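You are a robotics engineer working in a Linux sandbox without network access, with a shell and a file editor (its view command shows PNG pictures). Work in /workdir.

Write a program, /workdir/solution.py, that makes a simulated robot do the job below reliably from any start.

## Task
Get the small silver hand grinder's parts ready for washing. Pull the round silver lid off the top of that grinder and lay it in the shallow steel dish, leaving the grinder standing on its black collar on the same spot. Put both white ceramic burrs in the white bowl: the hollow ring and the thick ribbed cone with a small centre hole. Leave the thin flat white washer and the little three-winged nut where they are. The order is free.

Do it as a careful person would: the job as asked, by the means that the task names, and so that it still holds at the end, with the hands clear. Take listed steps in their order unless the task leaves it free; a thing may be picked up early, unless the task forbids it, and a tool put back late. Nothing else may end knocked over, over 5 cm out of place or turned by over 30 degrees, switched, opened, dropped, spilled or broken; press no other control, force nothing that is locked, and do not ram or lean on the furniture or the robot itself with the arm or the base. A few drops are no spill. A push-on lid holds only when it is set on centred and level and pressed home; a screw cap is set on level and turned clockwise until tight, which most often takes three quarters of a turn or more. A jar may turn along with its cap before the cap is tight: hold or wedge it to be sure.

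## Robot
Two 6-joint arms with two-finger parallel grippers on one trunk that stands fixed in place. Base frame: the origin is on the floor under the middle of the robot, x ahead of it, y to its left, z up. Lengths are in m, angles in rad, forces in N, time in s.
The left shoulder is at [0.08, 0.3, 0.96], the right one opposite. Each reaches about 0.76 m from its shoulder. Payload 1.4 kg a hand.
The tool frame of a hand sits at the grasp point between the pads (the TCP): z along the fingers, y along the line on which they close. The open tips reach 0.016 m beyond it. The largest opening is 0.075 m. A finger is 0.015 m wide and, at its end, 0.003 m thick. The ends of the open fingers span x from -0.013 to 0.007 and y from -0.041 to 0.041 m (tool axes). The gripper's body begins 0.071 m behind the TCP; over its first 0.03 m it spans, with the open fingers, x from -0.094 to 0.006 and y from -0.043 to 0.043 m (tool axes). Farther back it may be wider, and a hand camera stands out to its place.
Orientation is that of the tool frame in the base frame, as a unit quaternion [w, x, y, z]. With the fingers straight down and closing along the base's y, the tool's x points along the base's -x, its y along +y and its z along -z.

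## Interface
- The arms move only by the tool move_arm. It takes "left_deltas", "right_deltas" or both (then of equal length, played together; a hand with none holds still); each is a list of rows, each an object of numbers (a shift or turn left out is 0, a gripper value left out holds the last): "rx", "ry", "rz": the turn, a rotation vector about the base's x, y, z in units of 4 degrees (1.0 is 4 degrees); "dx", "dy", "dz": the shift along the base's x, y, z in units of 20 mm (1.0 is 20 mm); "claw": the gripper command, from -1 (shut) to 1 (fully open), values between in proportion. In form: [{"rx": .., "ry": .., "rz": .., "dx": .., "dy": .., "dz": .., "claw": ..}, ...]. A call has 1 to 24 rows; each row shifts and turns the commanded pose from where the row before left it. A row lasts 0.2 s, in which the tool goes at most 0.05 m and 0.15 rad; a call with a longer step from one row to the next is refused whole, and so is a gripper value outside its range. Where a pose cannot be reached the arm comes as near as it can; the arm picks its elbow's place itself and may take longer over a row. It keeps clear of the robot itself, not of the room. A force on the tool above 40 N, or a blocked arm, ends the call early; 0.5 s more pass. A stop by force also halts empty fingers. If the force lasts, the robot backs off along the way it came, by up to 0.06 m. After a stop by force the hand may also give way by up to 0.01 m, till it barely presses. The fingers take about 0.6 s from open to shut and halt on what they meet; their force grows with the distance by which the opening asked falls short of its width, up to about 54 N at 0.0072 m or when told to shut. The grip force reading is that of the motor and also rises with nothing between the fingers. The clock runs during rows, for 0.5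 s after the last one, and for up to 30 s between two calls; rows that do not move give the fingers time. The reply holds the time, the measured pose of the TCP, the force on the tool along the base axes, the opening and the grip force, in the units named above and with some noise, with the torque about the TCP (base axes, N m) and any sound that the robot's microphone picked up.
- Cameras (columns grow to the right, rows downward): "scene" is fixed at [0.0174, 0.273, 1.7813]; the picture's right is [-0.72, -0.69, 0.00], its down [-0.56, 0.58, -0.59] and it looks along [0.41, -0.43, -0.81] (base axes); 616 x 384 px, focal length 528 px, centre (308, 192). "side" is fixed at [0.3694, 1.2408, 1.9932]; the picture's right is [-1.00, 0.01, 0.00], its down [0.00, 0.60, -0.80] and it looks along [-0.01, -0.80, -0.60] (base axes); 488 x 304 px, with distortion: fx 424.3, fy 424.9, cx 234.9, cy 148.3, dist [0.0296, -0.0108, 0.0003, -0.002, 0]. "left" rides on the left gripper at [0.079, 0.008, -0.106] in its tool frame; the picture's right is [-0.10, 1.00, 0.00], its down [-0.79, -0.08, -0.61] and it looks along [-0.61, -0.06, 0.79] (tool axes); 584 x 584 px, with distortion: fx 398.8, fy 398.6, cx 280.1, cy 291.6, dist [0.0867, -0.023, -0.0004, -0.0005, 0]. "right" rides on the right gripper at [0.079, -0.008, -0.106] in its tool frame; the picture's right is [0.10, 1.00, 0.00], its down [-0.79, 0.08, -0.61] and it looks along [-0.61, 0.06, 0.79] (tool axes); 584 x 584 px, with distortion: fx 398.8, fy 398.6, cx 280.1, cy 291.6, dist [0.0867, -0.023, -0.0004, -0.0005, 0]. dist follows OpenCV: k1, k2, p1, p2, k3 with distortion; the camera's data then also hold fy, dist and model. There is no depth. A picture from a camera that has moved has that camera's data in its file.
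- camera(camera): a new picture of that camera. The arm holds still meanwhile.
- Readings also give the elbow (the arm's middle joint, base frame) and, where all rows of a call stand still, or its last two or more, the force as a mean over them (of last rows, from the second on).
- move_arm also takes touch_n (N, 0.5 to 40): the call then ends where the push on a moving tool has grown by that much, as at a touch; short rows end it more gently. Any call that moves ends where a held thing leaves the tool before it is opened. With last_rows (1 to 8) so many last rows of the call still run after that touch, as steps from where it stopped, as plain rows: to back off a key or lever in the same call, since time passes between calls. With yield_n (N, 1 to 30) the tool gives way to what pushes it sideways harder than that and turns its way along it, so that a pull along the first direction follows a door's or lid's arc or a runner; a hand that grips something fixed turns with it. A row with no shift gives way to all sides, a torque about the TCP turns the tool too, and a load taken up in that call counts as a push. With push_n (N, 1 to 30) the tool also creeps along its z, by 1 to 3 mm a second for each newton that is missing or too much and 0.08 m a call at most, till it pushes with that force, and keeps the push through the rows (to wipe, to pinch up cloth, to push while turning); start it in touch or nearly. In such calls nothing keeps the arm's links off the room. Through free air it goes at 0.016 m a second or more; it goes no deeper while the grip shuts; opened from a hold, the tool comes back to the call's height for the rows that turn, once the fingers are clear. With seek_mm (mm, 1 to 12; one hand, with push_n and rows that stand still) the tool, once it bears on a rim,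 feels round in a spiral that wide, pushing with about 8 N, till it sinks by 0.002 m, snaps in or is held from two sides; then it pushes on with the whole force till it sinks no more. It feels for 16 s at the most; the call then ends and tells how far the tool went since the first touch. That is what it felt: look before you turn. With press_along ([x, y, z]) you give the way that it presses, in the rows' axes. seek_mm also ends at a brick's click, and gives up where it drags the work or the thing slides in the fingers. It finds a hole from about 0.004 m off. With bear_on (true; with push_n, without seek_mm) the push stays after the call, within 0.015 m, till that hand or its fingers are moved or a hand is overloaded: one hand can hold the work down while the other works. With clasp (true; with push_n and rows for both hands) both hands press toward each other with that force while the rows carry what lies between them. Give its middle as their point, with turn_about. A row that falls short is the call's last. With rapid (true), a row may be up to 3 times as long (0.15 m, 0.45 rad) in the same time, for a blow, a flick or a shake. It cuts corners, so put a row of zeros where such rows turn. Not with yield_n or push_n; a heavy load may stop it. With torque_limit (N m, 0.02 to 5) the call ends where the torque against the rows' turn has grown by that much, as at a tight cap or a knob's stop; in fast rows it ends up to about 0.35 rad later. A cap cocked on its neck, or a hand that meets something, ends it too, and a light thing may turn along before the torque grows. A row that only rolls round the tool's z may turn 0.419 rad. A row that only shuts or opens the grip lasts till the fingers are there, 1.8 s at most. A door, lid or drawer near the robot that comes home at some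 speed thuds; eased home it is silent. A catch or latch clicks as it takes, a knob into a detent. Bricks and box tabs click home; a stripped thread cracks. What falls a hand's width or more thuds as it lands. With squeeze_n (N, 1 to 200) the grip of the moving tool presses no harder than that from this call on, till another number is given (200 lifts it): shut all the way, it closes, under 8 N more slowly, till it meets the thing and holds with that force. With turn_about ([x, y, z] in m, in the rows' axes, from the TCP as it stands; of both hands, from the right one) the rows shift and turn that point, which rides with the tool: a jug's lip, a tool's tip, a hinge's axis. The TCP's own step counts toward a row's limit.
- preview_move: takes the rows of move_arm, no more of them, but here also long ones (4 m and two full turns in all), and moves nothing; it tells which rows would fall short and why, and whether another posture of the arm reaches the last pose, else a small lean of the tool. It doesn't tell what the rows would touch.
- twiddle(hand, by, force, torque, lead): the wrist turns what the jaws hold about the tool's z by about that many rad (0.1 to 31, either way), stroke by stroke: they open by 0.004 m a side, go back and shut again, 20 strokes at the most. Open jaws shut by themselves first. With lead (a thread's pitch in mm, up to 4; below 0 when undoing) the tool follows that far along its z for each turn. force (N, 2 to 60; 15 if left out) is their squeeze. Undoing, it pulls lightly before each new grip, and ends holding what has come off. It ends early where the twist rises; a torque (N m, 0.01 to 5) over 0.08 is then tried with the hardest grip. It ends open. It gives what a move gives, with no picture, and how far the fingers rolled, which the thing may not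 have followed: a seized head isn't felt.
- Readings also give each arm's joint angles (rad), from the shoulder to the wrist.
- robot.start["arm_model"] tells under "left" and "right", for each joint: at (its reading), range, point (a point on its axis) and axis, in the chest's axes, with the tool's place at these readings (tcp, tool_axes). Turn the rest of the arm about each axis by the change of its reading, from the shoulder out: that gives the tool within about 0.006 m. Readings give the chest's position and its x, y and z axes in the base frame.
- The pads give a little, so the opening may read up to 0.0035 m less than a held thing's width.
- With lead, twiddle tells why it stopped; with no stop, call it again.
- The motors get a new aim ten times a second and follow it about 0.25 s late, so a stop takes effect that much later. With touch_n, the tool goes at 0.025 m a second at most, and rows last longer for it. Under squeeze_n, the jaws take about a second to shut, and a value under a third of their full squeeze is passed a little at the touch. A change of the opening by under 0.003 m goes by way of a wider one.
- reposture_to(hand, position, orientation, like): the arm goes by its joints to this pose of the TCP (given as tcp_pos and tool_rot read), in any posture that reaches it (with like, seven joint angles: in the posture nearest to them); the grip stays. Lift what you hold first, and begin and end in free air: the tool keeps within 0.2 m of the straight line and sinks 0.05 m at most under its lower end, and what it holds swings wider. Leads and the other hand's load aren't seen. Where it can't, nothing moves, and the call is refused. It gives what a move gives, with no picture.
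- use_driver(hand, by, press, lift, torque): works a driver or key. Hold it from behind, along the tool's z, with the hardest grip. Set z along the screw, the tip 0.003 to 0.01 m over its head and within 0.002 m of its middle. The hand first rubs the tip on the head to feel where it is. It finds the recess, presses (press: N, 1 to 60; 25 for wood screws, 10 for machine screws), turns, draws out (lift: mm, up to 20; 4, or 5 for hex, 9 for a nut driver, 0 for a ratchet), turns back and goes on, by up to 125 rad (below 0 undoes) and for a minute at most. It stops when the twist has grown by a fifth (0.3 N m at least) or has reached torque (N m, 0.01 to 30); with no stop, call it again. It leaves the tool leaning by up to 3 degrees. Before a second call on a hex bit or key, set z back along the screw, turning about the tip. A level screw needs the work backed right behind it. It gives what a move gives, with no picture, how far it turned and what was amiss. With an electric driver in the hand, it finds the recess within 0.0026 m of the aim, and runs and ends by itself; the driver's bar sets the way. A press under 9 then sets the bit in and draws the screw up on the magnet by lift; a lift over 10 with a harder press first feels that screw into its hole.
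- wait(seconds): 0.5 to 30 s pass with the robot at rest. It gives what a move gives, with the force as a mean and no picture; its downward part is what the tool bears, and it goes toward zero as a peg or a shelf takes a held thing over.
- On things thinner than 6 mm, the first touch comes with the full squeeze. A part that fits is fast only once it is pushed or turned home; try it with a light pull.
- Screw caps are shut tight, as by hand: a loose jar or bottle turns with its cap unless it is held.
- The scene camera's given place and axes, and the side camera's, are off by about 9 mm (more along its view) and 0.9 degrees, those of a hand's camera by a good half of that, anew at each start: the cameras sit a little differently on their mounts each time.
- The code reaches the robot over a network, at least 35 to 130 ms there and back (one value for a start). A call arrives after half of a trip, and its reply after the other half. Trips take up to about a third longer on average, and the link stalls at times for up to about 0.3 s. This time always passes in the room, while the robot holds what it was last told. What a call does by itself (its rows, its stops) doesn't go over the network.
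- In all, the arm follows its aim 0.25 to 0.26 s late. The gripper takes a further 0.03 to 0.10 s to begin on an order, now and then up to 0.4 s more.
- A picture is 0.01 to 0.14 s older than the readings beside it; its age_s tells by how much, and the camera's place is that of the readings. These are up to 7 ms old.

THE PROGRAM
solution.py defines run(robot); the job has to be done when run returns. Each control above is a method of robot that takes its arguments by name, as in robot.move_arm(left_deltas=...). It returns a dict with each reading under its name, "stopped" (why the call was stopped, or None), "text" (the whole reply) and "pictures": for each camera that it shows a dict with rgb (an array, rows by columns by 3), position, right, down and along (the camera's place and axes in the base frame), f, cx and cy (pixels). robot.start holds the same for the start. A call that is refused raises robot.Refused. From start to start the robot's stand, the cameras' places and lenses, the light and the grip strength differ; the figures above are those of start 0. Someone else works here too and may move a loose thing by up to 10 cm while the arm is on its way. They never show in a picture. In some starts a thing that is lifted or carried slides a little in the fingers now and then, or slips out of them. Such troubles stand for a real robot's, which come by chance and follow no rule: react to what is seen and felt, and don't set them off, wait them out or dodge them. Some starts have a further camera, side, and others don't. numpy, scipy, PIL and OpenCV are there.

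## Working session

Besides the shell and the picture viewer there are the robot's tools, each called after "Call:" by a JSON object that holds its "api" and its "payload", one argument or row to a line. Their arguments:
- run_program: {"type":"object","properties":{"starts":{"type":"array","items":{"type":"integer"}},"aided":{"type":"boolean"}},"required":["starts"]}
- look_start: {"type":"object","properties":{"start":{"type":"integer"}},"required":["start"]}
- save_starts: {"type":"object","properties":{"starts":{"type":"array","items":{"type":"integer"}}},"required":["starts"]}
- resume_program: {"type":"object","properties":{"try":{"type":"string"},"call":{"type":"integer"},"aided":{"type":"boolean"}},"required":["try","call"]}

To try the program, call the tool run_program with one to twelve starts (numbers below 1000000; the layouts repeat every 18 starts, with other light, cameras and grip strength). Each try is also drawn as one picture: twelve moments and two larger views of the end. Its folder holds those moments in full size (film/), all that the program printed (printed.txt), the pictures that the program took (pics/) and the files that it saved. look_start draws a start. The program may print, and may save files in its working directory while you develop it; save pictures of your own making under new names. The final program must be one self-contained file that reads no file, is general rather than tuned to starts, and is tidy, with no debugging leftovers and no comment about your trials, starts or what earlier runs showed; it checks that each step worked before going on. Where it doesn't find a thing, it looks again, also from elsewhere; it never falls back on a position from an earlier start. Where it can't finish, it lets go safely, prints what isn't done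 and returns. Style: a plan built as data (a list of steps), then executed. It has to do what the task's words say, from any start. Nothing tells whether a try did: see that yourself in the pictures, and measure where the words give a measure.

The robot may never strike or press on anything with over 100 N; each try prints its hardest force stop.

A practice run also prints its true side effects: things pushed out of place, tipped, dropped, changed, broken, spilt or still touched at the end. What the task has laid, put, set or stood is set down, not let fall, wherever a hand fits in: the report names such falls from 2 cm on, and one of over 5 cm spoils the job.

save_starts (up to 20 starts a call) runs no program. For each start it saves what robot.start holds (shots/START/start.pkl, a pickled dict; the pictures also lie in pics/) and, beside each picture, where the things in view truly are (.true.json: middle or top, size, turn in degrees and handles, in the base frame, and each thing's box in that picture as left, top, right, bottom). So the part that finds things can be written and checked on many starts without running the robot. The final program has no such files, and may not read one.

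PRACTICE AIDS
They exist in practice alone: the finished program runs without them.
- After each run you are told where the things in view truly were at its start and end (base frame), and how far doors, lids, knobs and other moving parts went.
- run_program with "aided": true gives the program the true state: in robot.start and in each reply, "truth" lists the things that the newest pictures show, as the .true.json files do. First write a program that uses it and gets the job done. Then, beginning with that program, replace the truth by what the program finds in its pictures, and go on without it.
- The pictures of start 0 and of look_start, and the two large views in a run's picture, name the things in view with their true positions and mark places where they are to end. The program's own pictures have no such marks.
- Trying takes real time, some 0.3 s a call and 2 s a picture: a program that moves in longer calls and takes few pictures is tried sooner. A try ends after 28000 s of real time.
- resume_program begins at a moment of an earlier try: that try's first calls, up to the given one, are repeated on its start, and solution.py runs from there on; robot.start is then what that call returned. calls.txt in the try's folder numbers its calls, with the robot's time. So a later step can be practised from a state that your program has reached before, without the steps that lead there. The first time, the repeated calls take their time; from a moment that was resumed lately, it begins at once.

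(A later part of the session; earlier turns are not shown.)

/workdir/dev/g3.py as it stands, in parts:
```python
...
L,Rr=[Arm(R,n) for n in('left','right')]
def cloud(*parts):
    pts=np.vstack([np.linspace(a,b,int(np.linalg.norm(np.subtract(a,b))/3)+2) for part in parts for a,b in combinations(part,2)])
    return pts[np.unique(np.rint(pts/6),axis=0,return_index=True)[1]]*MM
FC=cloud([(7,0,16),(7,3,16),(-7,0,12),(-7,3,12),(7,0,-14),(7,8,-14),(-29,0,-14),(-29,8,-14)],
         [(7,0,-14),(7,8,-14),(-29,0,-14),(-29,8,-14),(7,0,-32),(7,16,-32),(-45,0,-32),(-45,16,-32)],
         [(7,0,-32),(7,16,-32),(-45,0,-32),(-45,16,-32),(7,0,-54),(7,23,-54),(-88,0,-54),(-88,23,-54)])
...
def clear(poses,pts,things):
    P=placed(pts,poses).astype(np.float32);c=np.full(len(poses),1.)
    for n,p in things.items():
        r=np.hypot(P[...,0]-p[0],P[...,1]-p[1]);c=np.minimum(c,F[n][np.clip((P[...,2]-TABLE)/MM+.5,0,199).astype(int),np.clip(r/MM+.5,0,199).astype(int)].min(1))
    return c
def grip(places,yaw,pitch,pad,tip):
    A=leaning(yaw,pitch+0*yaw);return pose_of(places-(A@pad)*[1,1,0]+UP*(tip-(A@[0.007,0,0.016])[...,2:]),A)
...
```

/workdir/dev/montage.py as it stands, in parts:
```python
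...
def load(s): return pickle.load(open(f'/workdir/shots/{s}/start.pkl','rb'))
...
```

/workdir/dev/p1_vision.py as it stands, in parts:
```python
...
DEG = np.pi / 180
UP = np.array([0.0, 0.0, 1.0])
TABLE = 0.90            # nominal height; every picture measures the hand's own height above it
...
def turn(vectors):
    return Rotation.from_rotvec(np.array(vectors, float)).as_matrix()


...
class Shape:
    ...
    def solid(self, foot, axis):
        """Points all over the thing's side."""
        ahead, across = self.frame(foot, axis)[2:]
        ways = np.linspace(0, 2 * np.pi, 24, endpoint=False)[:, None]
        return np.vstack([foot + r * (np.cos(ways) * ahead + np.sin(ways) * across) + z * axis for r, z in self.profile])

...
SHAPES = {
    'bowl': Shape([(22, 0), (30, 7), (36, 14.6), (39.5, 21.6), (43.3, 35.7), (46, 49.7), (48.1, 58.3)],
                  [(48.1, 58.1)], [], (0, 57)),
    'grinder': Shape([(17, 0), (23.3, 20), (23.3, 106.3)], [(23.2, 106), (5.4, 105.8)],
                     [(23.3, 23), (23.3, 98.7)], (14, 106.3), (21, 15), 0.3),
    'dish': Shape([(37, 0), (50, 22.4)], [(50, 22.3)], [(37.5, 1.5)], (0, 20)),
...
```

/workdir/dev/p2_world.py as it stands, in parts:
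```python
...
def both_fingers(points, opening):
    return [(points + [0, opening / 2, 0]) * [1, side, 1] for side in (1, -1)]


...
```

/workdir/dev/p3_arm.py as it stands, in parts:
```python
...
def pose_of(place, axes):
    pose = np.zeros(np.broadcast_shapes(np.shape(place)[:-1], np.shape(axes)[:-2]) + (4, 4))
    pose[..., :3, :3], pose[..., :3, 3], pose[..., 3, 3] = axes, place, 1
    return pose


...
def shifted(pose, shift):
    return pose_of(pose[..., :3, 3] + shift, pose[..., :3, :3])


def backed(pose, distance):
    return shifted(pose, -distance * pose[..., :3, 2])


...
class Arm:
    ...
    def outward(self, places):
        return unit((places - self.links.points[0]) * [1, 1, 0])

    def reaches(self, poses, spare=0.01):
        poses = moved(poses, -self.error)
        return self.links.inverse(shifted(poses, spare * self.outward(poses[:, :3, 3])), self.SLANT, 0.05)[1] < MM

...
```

```bash
cd /workdir/dev; cat > g4.py <<'E'
from g3 import *
def palm(side): return cloud(list(product((-94,6),(-43,43),(-66,-88))),list(product((-72,-16),(-26,26),(-88,-200))),[(-15,0,-118),(75,8*side,-118)],
     np.array(list(product((-11,11),(-11,11),(-24,0))))@turn([0,-37.5*DEG,0]).T+[79,8*side,-106])
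G=SHAPES['grinder'].solid(np.zeros(3)+1e-3,UP)
def study(ox,holder,pp,sep,tip=0.045,hp=65):
    A,B,s=(L,Rr,1) if holder=='L' else (Rr,L,-1)
    H=np.vstack(both_fingers(FC,0.047)+[palm(s)])
    things={'bowl':np.array([0.53+ox,0.03]),'dish':np.array([0.56+ox,-0.19]),'cup':np.array([0.515+ox,-0.296])}
    xs=np.arange(0.47+ox,0.64+ox,0.01);ys=np.arange(-0.14,0.0,0.01);yaws=-s*np.arange(40,136,5)
    g=np.array(list(product(xs,ys,yaws)));S=np.c_[g[:,:2],g[:,0]*0+TABLE]
    hold=grip(S,g[:,2]*DEG,hp*DEG,[0.001,0,0.009],tip);pull=grip(S,(g[:,2]+s*sep)*DEG,pp*DEG,[0.004,0,0.013],0.099)
    ok=A.reaches(hold);ok[ok]=B.reaches(shifted(pull[ok],UP*0.02))
    c=np.full(len(g),-1.)
    if ok.any(): c[ok]=np.minimum(clear(hold[ok],H,things),clear(pose_of(S[ok],np.eye(3)),G,things))
    c=c.reshape(len(xs),len(ys),-1);out=[]
    for i,x in enumerate(xs):
        j,k=np.unravel_index(c[i].argmax(),c[i].shape)
        if c[i].max()>0.005: out.append('%.2f,%.2f,%d:%.0f'%(x,ys[j],yaws[k],c[i].max()*1e3))
    print(ox,holder,'pp',pp,'sep',sep,' '.join(out))
for ox in (0,-0.05):
    for pp in (45,60,75):
        for sep in (180,170,160): study(ox,'L',pp,sep)
for ox in (0,-0.05,-0.1):
    for pp in (45,60): study(ox,'R',pp,180,0.055)
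for ox in (0,-0.05,-0.1):
    things={'bowl':np.array([0.53+ox,0.03]),'dish':np.array([0.56+ox,-0.19]),'cup':np.array([0.515+ox,-0.296])}
    y0=np.arange(-40,131,10);s=grip(np.array([0.63+ox,-0.07,TABLE]),y0*DEG,65*DEG,[0.001,0,0.009],0.055);Ho=np.vstack(both_fingers(FC,0.067)+[palm(-1)])
    print('R start',[(int(y),round(1e3*k)) for y,k,r in zip(y0,np.minimum(clear(s,Ho,things),clear(backed(s,0.04),Ho,things)),Rr.reaches(s)) if r])
    pit=np.arange(20,75,2.5);d=np.array([0.56+ox,-0.19,TABLE]);o=L.outward(d)
    print('L dish min pitch',pit[L.reaches(grip(d-0.01*o,np.arctan2(o[1],o[0])+0*pit,pit*DEG,[0.004,0,0.013],0.012))][:1])
E
python3 g4.py
```

```text
319 893
0 L pp 45 sep 180 0.47,-0.07,-90:12 0.48,-0.06,-90:8 0.49,-0.05,-100:6 0.50,-0.05,-100:6 0.51,-0.05,-100:6 0.52,-0.05,-100:6
0 L pp 45 sep 170 0.47,-0.13,-80:24 0.48,-0.09,-80:15 0.49,-0.07,-85:8 0.50,-0.06,-85:7 0.51,-0.05,-100:6 0.52,-0.05,-95:6
0 L pp 45 sep 160 0.47,-0.12,-70:39 0.48,-0.11,-70:30 0.49,-0.13,-75:17 0.50,-0.08,-75:11 0.51,-0.05,-100:6 0.52,-0.05,-95:6 0.53,-0.05,-90:6 0.54,-0.06,-95:6
0 L pp 60 sep 180 0.47,-0.08,-85:15 0.48,-0.07,-85:11 0.49,-0.07,-85:8 0.50,-0.06,-85:7 0.51,-0.05,-100:6 0.52,-0.05,-95:6 0.53,-0.05,-90:6 0.54,-0.06,-95:6
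0 L pp 60 sep 170 0.47,-0.11,-75:32 0.48,-0.10,-75:23 0.49,-0.08,-75:13 0.50,-0.07,-80:9 0.51,-0.05,-100:6 0.52,-0.05,-95:6 0.53,-0.05,-90:6 0.54,-0.05,-85:6 0.55,-0.06,-90:6 0.56,-0.06,-90:7
0 L pp 60 sep 160 0.47,-0.12,-70:39 0.48,-0.12,-70:33 0.49,-0.12,-70:26 0.50,-0.12,-70:17 0.51,-0.08,-70:12 0.52,-0.07,-70:8 0.53,-0.05,-90:6 0.54,-0.05,-80:6 0.55,-0.05,-75:6 0.56,-0.06,-90:7 0.57,-0.06,-85:9 0.58,-0.06,-85:9
0 L pp 75 sep 180 0.47,-0.08,-85:15 0.48,-0.07,-85:11 0.49,-0.07,-85:8 0.50,-0.06,-85:7 0.51,-0.05,-100:6 0.52,-0.05,-95:6 0.53,-0.05,-90:6 0.54,-0.05,-85:6 0.55,-0.06,-90:6 0.56,-0.06,-90:7
0 L pp 75 sep 170 0.47,-0.11,-75:32 0.48,-0.10,-75:23 0.49,-0.09,-75:16 0.50,-0.08,-75:11 0.51,-0.07,-75:8 0.52,-0.05,-95:6 0.53,-0.05,-90:6 0.54,-0.05,-80:6 0.55,-0.05,-80:6 0.56,-0.06,-90:7 0.57,-0.06,-85:9 0.58,-0.06,-85:9
0 L pp 75 sep 160 0.47,-0.12,-70:39 0.48,-0.12,-70:33 0.49,-0.12,-70:26 0.50,-0.12,-70:17 0.51,-0.09,-65:15 0.52,-0.08,-65:11 0.53,-0.07,-65:8 0.54,-0.05,-80:6 0.55,-0.05,-75:6 0.56,-0.06,-90:7 0.57,-0.06,-85:9 0.58,-0.06,-85:9 0.59,-0.06,-80:12 0.60,-0.05,-75:10
-0.05 L pp 45 sep 180 0.42,-0.09,-80:20 0.43,-0.07,-85:11 0.44,-0.07,-85:8 0.45,-0.06,-85:7 0.46,-0.05,-105:6 0.47,-0.06,-110:7 0.48,-0.06,-105:6 0.49,-0.07,-105:9 0.50,-0.07,-100:9 0.51,-0.08,-100:14 0.52,-0.06,-100:6
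-0.05 L pp 45 sep 170 0.42,-0.13,-75:35 0.43,-0.13,-75:27 0.44,-0.09,-75:16 0.45,-0.08,-75:11 0.46,-0.07,-75:8 0.47,-0.06,-110:7 0.48,-0.06,-105:6 0.49,-0.07,-105:9 0.50,-0.07,-100:9 0.51,-0.08,-100:14 0.52,-0.08,-95:13 0.53,-0.09,-95:18
-0.05 L pp 45 sep 160 0.42,-0.12,-65:41 0.43,-0.12,-65:33 0.44,-0.11,-65:28 0.45,-0.10,-65:20 0.46,-0.08,-70:12 0.47,-0.07,-70:8 0.48,-0.06,-105:6 0.49,-0.07,-105:9 0.50,-0.07,-100:9 0.51,-0.08,-100:14 0.52,-0.08,-95:13 0.53,-0.09,-95:18 0.54,-0.08,-90:17 0.55,-0.10,-90:24
-0.05 L pp 60 sep 180 0.42,-0.10,-80:22 0.43,-0.09,-80:15 0.44,-0.08,-80:10 0.45,-0.07,-80:9 0.46,-0.05,-105:6 0.47,-0.06,-110:7 0.48,-0.06,-105:6 0.49,-0.07,-105:9 0.50,-0.07,-100:9 0.51,-0.08,-100:14 0.52,-0.08,-95:13 0.53,-0.09,-95:18 0.54,-0.07,-95:12
-0.05 L pp 60 sep 170 0.42,-0.13,-75:35 0.43,-0.13,-75:27 0.44,-0.13,-75:17 0.45,-0.08,-70:12 0.46,-0.07,-75:8 0.47,-0.06,-110:7 0.48,-0.06,-105:6 0.49,-0.07,-105:9 0.50,-0.07,-100:9 0.51,-0.08,-100:14 0.52,-0.08,-95:13 0.53,-0.09,-95:18 0.54,-0.08,-90:17 0.55,-0.10,-90:24 0.56,-0.07,-90:17 0.57,-0.03,-90:9
-0.05 L pp 60 sep 160 0.42,-0.12,-65:41 0.43,-0.12,-65:33 0.44,-0.11,-65:28 0.45,-0.11,-65:26 0.46,-0.11,-65:18 0.47,-0.08,-65:11 0.48,-0.07,-65:8 0.49,-0.07,-105:9 0.50,-0.07,-100:9 0.51,-0.08,-100:14 0.52,-0.08,-95:13 0.53,-0.09,-95:18 0.54,-0.08,-90:17 0.55,-0.10,-90:24 0.56,-0.09,-85:23 0.57,-0.09,-85:29 0.58,-0.06,-85:21
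-0.05 L pp 75 sep 180 0.42,-0.09,-80:20 0.43,-0.08,-80:15 0.44,-0.08,-80:10 0.45,-0.07,-80:9 0.46,-0.05,-105:6 0.47,-0.06,-110:7 0.48,-0.06,-105:6 0.49,-0.07,-105:9 0.50,-0.07,-100:9 0.51,-0.08,-100:14 0.52,-0.08,-95:13 0.53,-0.09,-95:18 0.54,-0.08,-90:17 0.55,-0.10,-90:24 0.56,-0.07,-90:17 0.57,-0.03,-90:9
-0.05 L pp 75 sep 170 0.42,-0.12,-75:34 0.43,-0.12,-75:24 0.44,-0.09,-75:16 0.45,-0.08,-75:11 0.46,-0.07,-75:8 0.47,-0.06,-110:7 0.48,-0.06,-105:6 0.49,-0.07,-105:9 0.50,-0.07,-100:9 0.51,-0.08,-100:14 0.52,-0.08,-95:13 0.53,-0.09,-95:18 0.54,-0.08,-90:17 0.55,-0.10,-90:24 0.56,-0.09,-85:23 0.57,-0.09,-85:29 0.58,-0.06,-85:21
-0.05 L pp 75 sep 160 0.42,-0.12,-65:41 0.43,-0.12,-65:33 0.44,-0.11,-65:28 0.45,-0.11,-65:26 0.46,-0.11,-65:18 0.47,-0.08,-65:11 0.48,-0.07,-65:8 0.49,-0.07,-105:9 0.50,-0.07,-100:9 0.51,-0.08,-100:14 0.52,-0.08,-95:13 0.53,-0.09,-95:18 0.54,-0.08,-90:17 0.55,-0.10,-90:24 0.56,-0.09,-85:23 0.57,-0.09,-85:29 0.58,-0.09,-80:30
0 R pp 45 sep 180 0.47,-0.02,90:11
0 R pp 60 sep 180 0.47,-0.07,80:49 0.48,-0.08,85:30 0.49,-0.07,85:19 0.50,-0.09,90:11 0.51,-0.10,95:9
-0.05 R pp 45 sep 180 0.42,-0.06,80:44 0.43,-0.07,85:27 0.44,-0.06,85:17 0.45,-0.10,100:7
-0.05 R pp 60 sep 180 0.42,-0.08,70:60 0.43,-0.08,75:53 0.44,-0.08,75:43 0.45,-0.06,75:30 0.46,-0.09,80:20 0.47,-0.10,85:10 0.48,-0.11,95:10 0.49,-0.11,90:10 0.50,-0.11,95:8 0.51,-0.10,95:9
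-0.1 R pp 45 sep 180 0.37,-0.09,70:61 0.38,-0.08,75:53 0.39,-0.08,75:43 0.40,-0.07,75:31 0.41,-0.08,80:16 0.42,-0.10,90:9 0.43,-0.11,95:10 0.44,-0.11,100:10 0.45,-0.10,100:8 0.46,-0.09,100:6 0.47,-0.06,105:6 0.48,-0.03,105:10 0.49,-0.03,105:18 0.50,-0.01,100:13
-0.1 R pp 60 sep 180 0.37,-0.09,65:61 0.38,-0.08,65:56 0.39,-0.08,65:53 0.40,-0.08,70:45 0.41,-0.09,70:39 0.42,-0.08,70:26 0.43,-0.09,75:14 0.44,-0.10,80:11 0.45,-0.10,80:9 0.46,-0.10,100:9 0.47,-0.10,100:12 0.48,-0.10,100:18 0.49,-0.10,100:23 0.50,-0.10,95:23 0.51,-0.10,95:31 0.52,-0.03,100:35 0.53,-0.01,95:36 0.54,-0.01,95:45
R start [(-30, 0), (-20, 15), (-10, 30), (0, 29), (10, 31), (20, 28), (30, 8), (40, 3), (50, 3), (60, 3), (70, 3)]
L dish min pitch [57.5]
R start [(-40, 0), (-30, 0), (-20, 15), (-10, 30), (0, 29), (10, 31), (20, 28), (30, 8), (40, 3), (50, 3), (60, 3), (70, 3), (80, 6)]
L dish min pitch [47.5]
R start [(-40, 0), (-30, 0), (-20, 15), (-10, 30), (0, 29), (10, 31), (20, 28), (30, 8), (40, 3), (50, 3), (60, 3), (70, 3), (80, 6), (90, 23)]
L dish min pitch [42.5]
```

```bash
cd /workdir/dev; cat t3.py; cat sheet.py; cat vis0.py | head -30; cat x1.py | head -45; python3 - <<'E'
import pickle
for f in ('poses.pkl','fits.pkl'):
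    d=pickle.load(open(f,'rb'));print(f,type(d),len(d));
    k=list(d)[0] if isinstance(d,dict) else 0
    print(k,str(d[k])[:400])
E
```

```text
import sys; sys.path.insert(0,'/workdir/dev')
import pickle,time
from p2_world import *
from vis0 import MOUNT,logs
from data import truths
np.set_printoptions(precision=1,suppress=True,linewidth=220)
mounts=pickle.load(open('mounts.pkl','rb'))
for name,l in logs():
    if len(sys.argv)>1 and name[9:] not in sys.argv[1:]: continue
    eyes={}
    for h,k in (('left',0),('right',3)):
        v=View(l[k]['pictures'][h]);p0,R0=MOUNT[h];Rt=v.axes@R0.T
        e=eyes[h]=Eye(h,l[k]['pictures'][h],(v.place-Rt@p0,Rt))
        t0=time.time();q=e.calibrate([View(l[k+i]['pictures'][h]) for i in (0,1)],(0.075,0.0378))
        print(name,h,round(q,2),(e.mount[0]-mounts[name,h][0])*1e3,np.degrees(angle(e.mount[1]@mounts[name,h][1].T)),round(time.time()-t0,1))
    eyes['scene']=Eye('scene',l[6]['pictures']['scene'])
    W=World(eyes.values())
    for i in [6,0,3]+list(range(7,len(l))):
        r=l[i];h=list(r['pictures'])[0];e=eyes[h]
        if r['tag']=='other': continue
        v=View(r['pictures'][h]);t0=time.time()
        if e.on_hand:
            for f in both_fingers(FINGER,0.075)+[GRIPPER]: v.hide(e.from_tool(f))
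            W.loosen(h,np.diag([.003]*3+[1*DEG]*3))
        seen=W.study(e,v,wanted=SHAPES if i in (6,0,3) else [r['tag'].split('_')[0]])
        T=truths(r)
        print(' ',h[0],r['tag'][:6].ljust(6),W[h]*np.repeat([1e3,1/DEG],3),' '.join(f"{n[:4]} {f.note[0]:.2f}/{f.note[1]:.0f}{'*' if f.note[2] else ''}({np.linalg.norm(W[n]-T[n])*1e3 if n in T else -1:.0f})" for n,f in seen.items()),round(time.time()-t0,1),flush=True)
import sys,cv2,numpy as np,glob,os
def sheet(files,out,cols=3,w=500,rot=True):
    ims=[]
    for f in files:
        i=cv2.imread(f) if isinstance(f,str) else f
        if rot and i.shape[0]==i.shape[1]: i=np.ascontiguousarray(i[::-1,::-1])
        h=int(i.shape[0]*w/i.shape[1]); i=cv2.resize(i,(w,h),interpolation=cv2.INTER_AREA if w<i.shape[1] else cv2.INTER_CUBIC)
        if isinstance(f,str): cv2.putText(i,os.path.basename(f),(4,14),0,0.5,(0,255,255),1)
        ims.append(i)
    rows=[]
    for k in range(0,len(ims),cols):
        r=ims[k:k+cols];H=max(i.shape[0] for i in r)
        r=[np.pad(i,((0,H-i.shape[0]),(0,0),(0,0))) for i in r]
        r=np.hstack(r); rows.append(np.pad(r,((0,0),(0,cols*w-r.shape[1]),(0,0))))
    cv2.imwrite(out,np.vstack(rows))
if __name__=='__main__':
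    d=sys.argv[1]; cols=int(sys.argv[2]); w=int(sys.argv[3])
    fs=[f for n in sys.argv[4:] for f in sorted(glob.glob(f'/workdir/runs/{d}*/pics/{n}*.png'))]
    sheet(fs,'/workdir/dev/z.png',cols,w)
import sys; sys.path.insert(0,'/workdir/dev')
from base import *
import glob
from scipy.optimize import least_squares
from scipy.ndimage import map_coordinates
def rv(v): return Rot.from_rotvec(v).as_matrix()
MOUNT={}
for h,s in (('left',1),('right',-1)):
    al=np.array([-0.609,-0.060*s,0.791]);al/=np.linalg.norm(al);ri=np.array([-0.098*s,0.995,0]);ri-=al*(al@ri);ri/=np.linalg.norm(ri)
    MOUNT[h]=(np.array([0.079,0.008*s,-0.106]),np.c_[ri,np.cross(al,ri),al])
class View:
    def __init__(s,pic):
        s.rgb=pic['rgb'];s.p=np.array(pic['position'],float);s.R=Rot.from_matrix(np.c_[pic['right'],pic['down'],pic['along']]).as_matrix()
        s.f=np.array([pic['f'],pic.get('fy',pic['f'])]);s.c=np.array([pic['cx'],pic['cy']])-0.5;s.dist=np.array(pic.get('dist',np.zeros(5)),float)
        im=cv2.GaussianBlur(s.rgb.astype(np.float32),(0,0),0.8)
        Y=im.mean(2);ch=np.dstack([Y,im[...,0]-im[...,2]])
        n=(cv2.GaussianBlur(Y,(0,0),5)+25)[...,None]
        gx=cv2.Sobel(ch,-1,1,0,scale=1/8)/n;gy=cv2.Sobel(ch,-1,0,1,scale=1/8)/n
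        s.J=np.dstack([(gx*gx).sum(2),(gx*gy).sum(2),(gy*gy).sum(2)])
    def px(s,P):
        xy=P[...,:2]/np.maximum(P[...,2:],1e-3); r2=np.minimum((xy**2).sum(-1,keepdims=True),2)
        k1,k2,p1,p2,_=s.dist;x,y=xy[...,:1],xy[...,1:]
        xy=xy*(1+k1*r2+k2*r2*r2)+np.concatenate([2*p1*x*y+p2*(r2+2*x*x),p1*(r2+2*y*y)+2*p2*x*y],-1)
        return xy*s.f+s.c
    def strength(s,uv,n):
        sh=uv.shape[:-1]
        J=np.stack([map_coordinates(s.J[...,k],[uv[...,1].ravel(),uv[...,0].ravel()],order=1) for k in range(3)],-1).reshape(*sh,3)
        a=J[...,0]*n[...,0]**2+2*J[...,1]*n[...,0]*n[...,1]+J[...,2]*n[...,1]**2
        return np.sqrt(np.maximum(a,0))-np.sqrt(np.maximum(J[...,0]+J[...,2]-a,0))
    def snap(s,uv,n,w):
from p3_arm import *


def run(robot):
    arms = {n: Arm(robot, n) for n in ('left', 'right')}
    W = World([a.eye for a in arms.values()])
    def look(a, wanted=(), tag=''):
        v = View(robot.camera(camera=a.name)['pictures'][a.name])
        for f in both_fingers(FINGER, a.opening) + [GRIPPER]: v.hide(a.eye.from_tool(f))
        W.loosen(a.name, np.diag([.002] * 3 + [0.5 * DEG] * 3))
        y = a.read[1][:, 1]; W.loosen(a.name, np.r_[cross(y, a.read[1] @ [0.044, 0, 0.24]), y][None] * 1.2 * DEG)
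        seen = W.study(a.eye, v, wanted)
        print(tag, a.name[0], np.round(W[a.name] * np.repeat([1e3, 1 / DEG], 3), 1), ' '.join(f"{n[:4]} {f.note[0]:.2f}/{f.note[1]:.0f}{'*' if f.note[2] else ''}" for n, f in seen.items()))
    def true_to_read(a, p, R): return p - W[a.name][:3], turn(-W[a.name][3:]) @ R
    for a, s in zip(arms.values(), (1, -1)):
        a.command([*a.aim[0][:2], 1.05], grip_axes(0, 10 * DEG))
        a.command([0.36, 0.23 * s, 1.12], grip_axes(-30 * s * DEG, 28 * DEG))
        vs, ws = [], []
        for w in (0.038, 0.075):
            a.claw(w); vs.append(View(robot.camera(camera=a.name)['pictures'][a.name])); ws.append(a.opening)
        print('calib', a.eye.calibrate(vs, ws))
        look(a, SHAPES, 'survey')
    rng = np.random.default_rng(0)
    for a, name, up in ((arms['left'], 'cone', 0.075), (arms['right'], 'grinder', 0.15)):
        p = W[name] + [0, 0, up]
        d = p[:2] - a.links.points[0][:2]; yaw = np.arctan2(d[1], d[0]) - (0.15 if a.name == 'left' else 0)
        p = p - 0.03 * np.array([np.cos(yaw), np.sin(yaw), 0])
        for pitch in np.arange(20, 70, 2) * DEG:
            if a.links.inverse(*true_to_read(a, p + [0.01, 0, 0.02], grip_axes(yaw, pitch)), a.joints, 0.05)[1] < 1e-3: break
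        print(name, p, yaw / DEG, pitch / DEG)
        home = a.aim
        P, R = true_to_read(a, p, grip_axes(yaw, pitch))
        a.command([*P[:2], 1.1], R); a.command(P, R); look(a, [name], 'hover')
        for k in range(3):
            for step in (4, 4, 4, 4, -4, -4, -4, -4, -4, -4, -4, -4, 8, 8):
                a.command(a.aim[0] + np.eye(3)[k] * step * MM, R)
                robot.camera(camera=a.name) if (step == 8 or k == 2 or len(LOG.log) % 3 == 0) else 0
        for i in range(8):
            a.command(P + rng.uniform(-0.015, 0.015, 3), turn(rng.normal(0, 2 * DEG, 3)) @ R); look(a, [name], 'rnd')
        a.note(robot.wait(seconds=2))
        a.command([*P[:2], 1.1], R); a.command(*home)
poses.pkl <class 'list'> 72
0 {'name': '003_start0', 'tag': 'survey', 'h': 'left', 'pt': array([0.35729333, 0.22116584, 1.11878658]), 'Rt': array([[-0.73187142,  0.56492424,  0.38108375],
       [ 0.50032039,  0.8251417 , -0.26233696],
       [-0.4626486 , -0.00133295, -0.88654075]]), 'mp': array([ 0.08144733,  0.00655448, -0.10263702]), 'mR': array([[-0.09793835, -0.78597815, -0.61044772],
       [ 0.99519127, -0.07830728, -0
fits.pkl <class 'list'> 81
0 {'name': '003_start0', 'tag': 'survey', 'h': 'left', 'pt': array([0.35729333, 0.22116584, 1.11878658]), 'Rt': array([[-0.73187142,  0.56492424,  0.38108375],
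       [ 0.50032039,  0.8251417 , -0.26233696],
       [-0.4626486 , -0.00133295, -0.88654075]]), 'mp': array([ 0.08144733,  0.00655448, -0.10263702]), 'mR': array([[-0.09793835, -0.78597815, -0.61044772],
       [ 0.99519127, -0.07830728, -0
```

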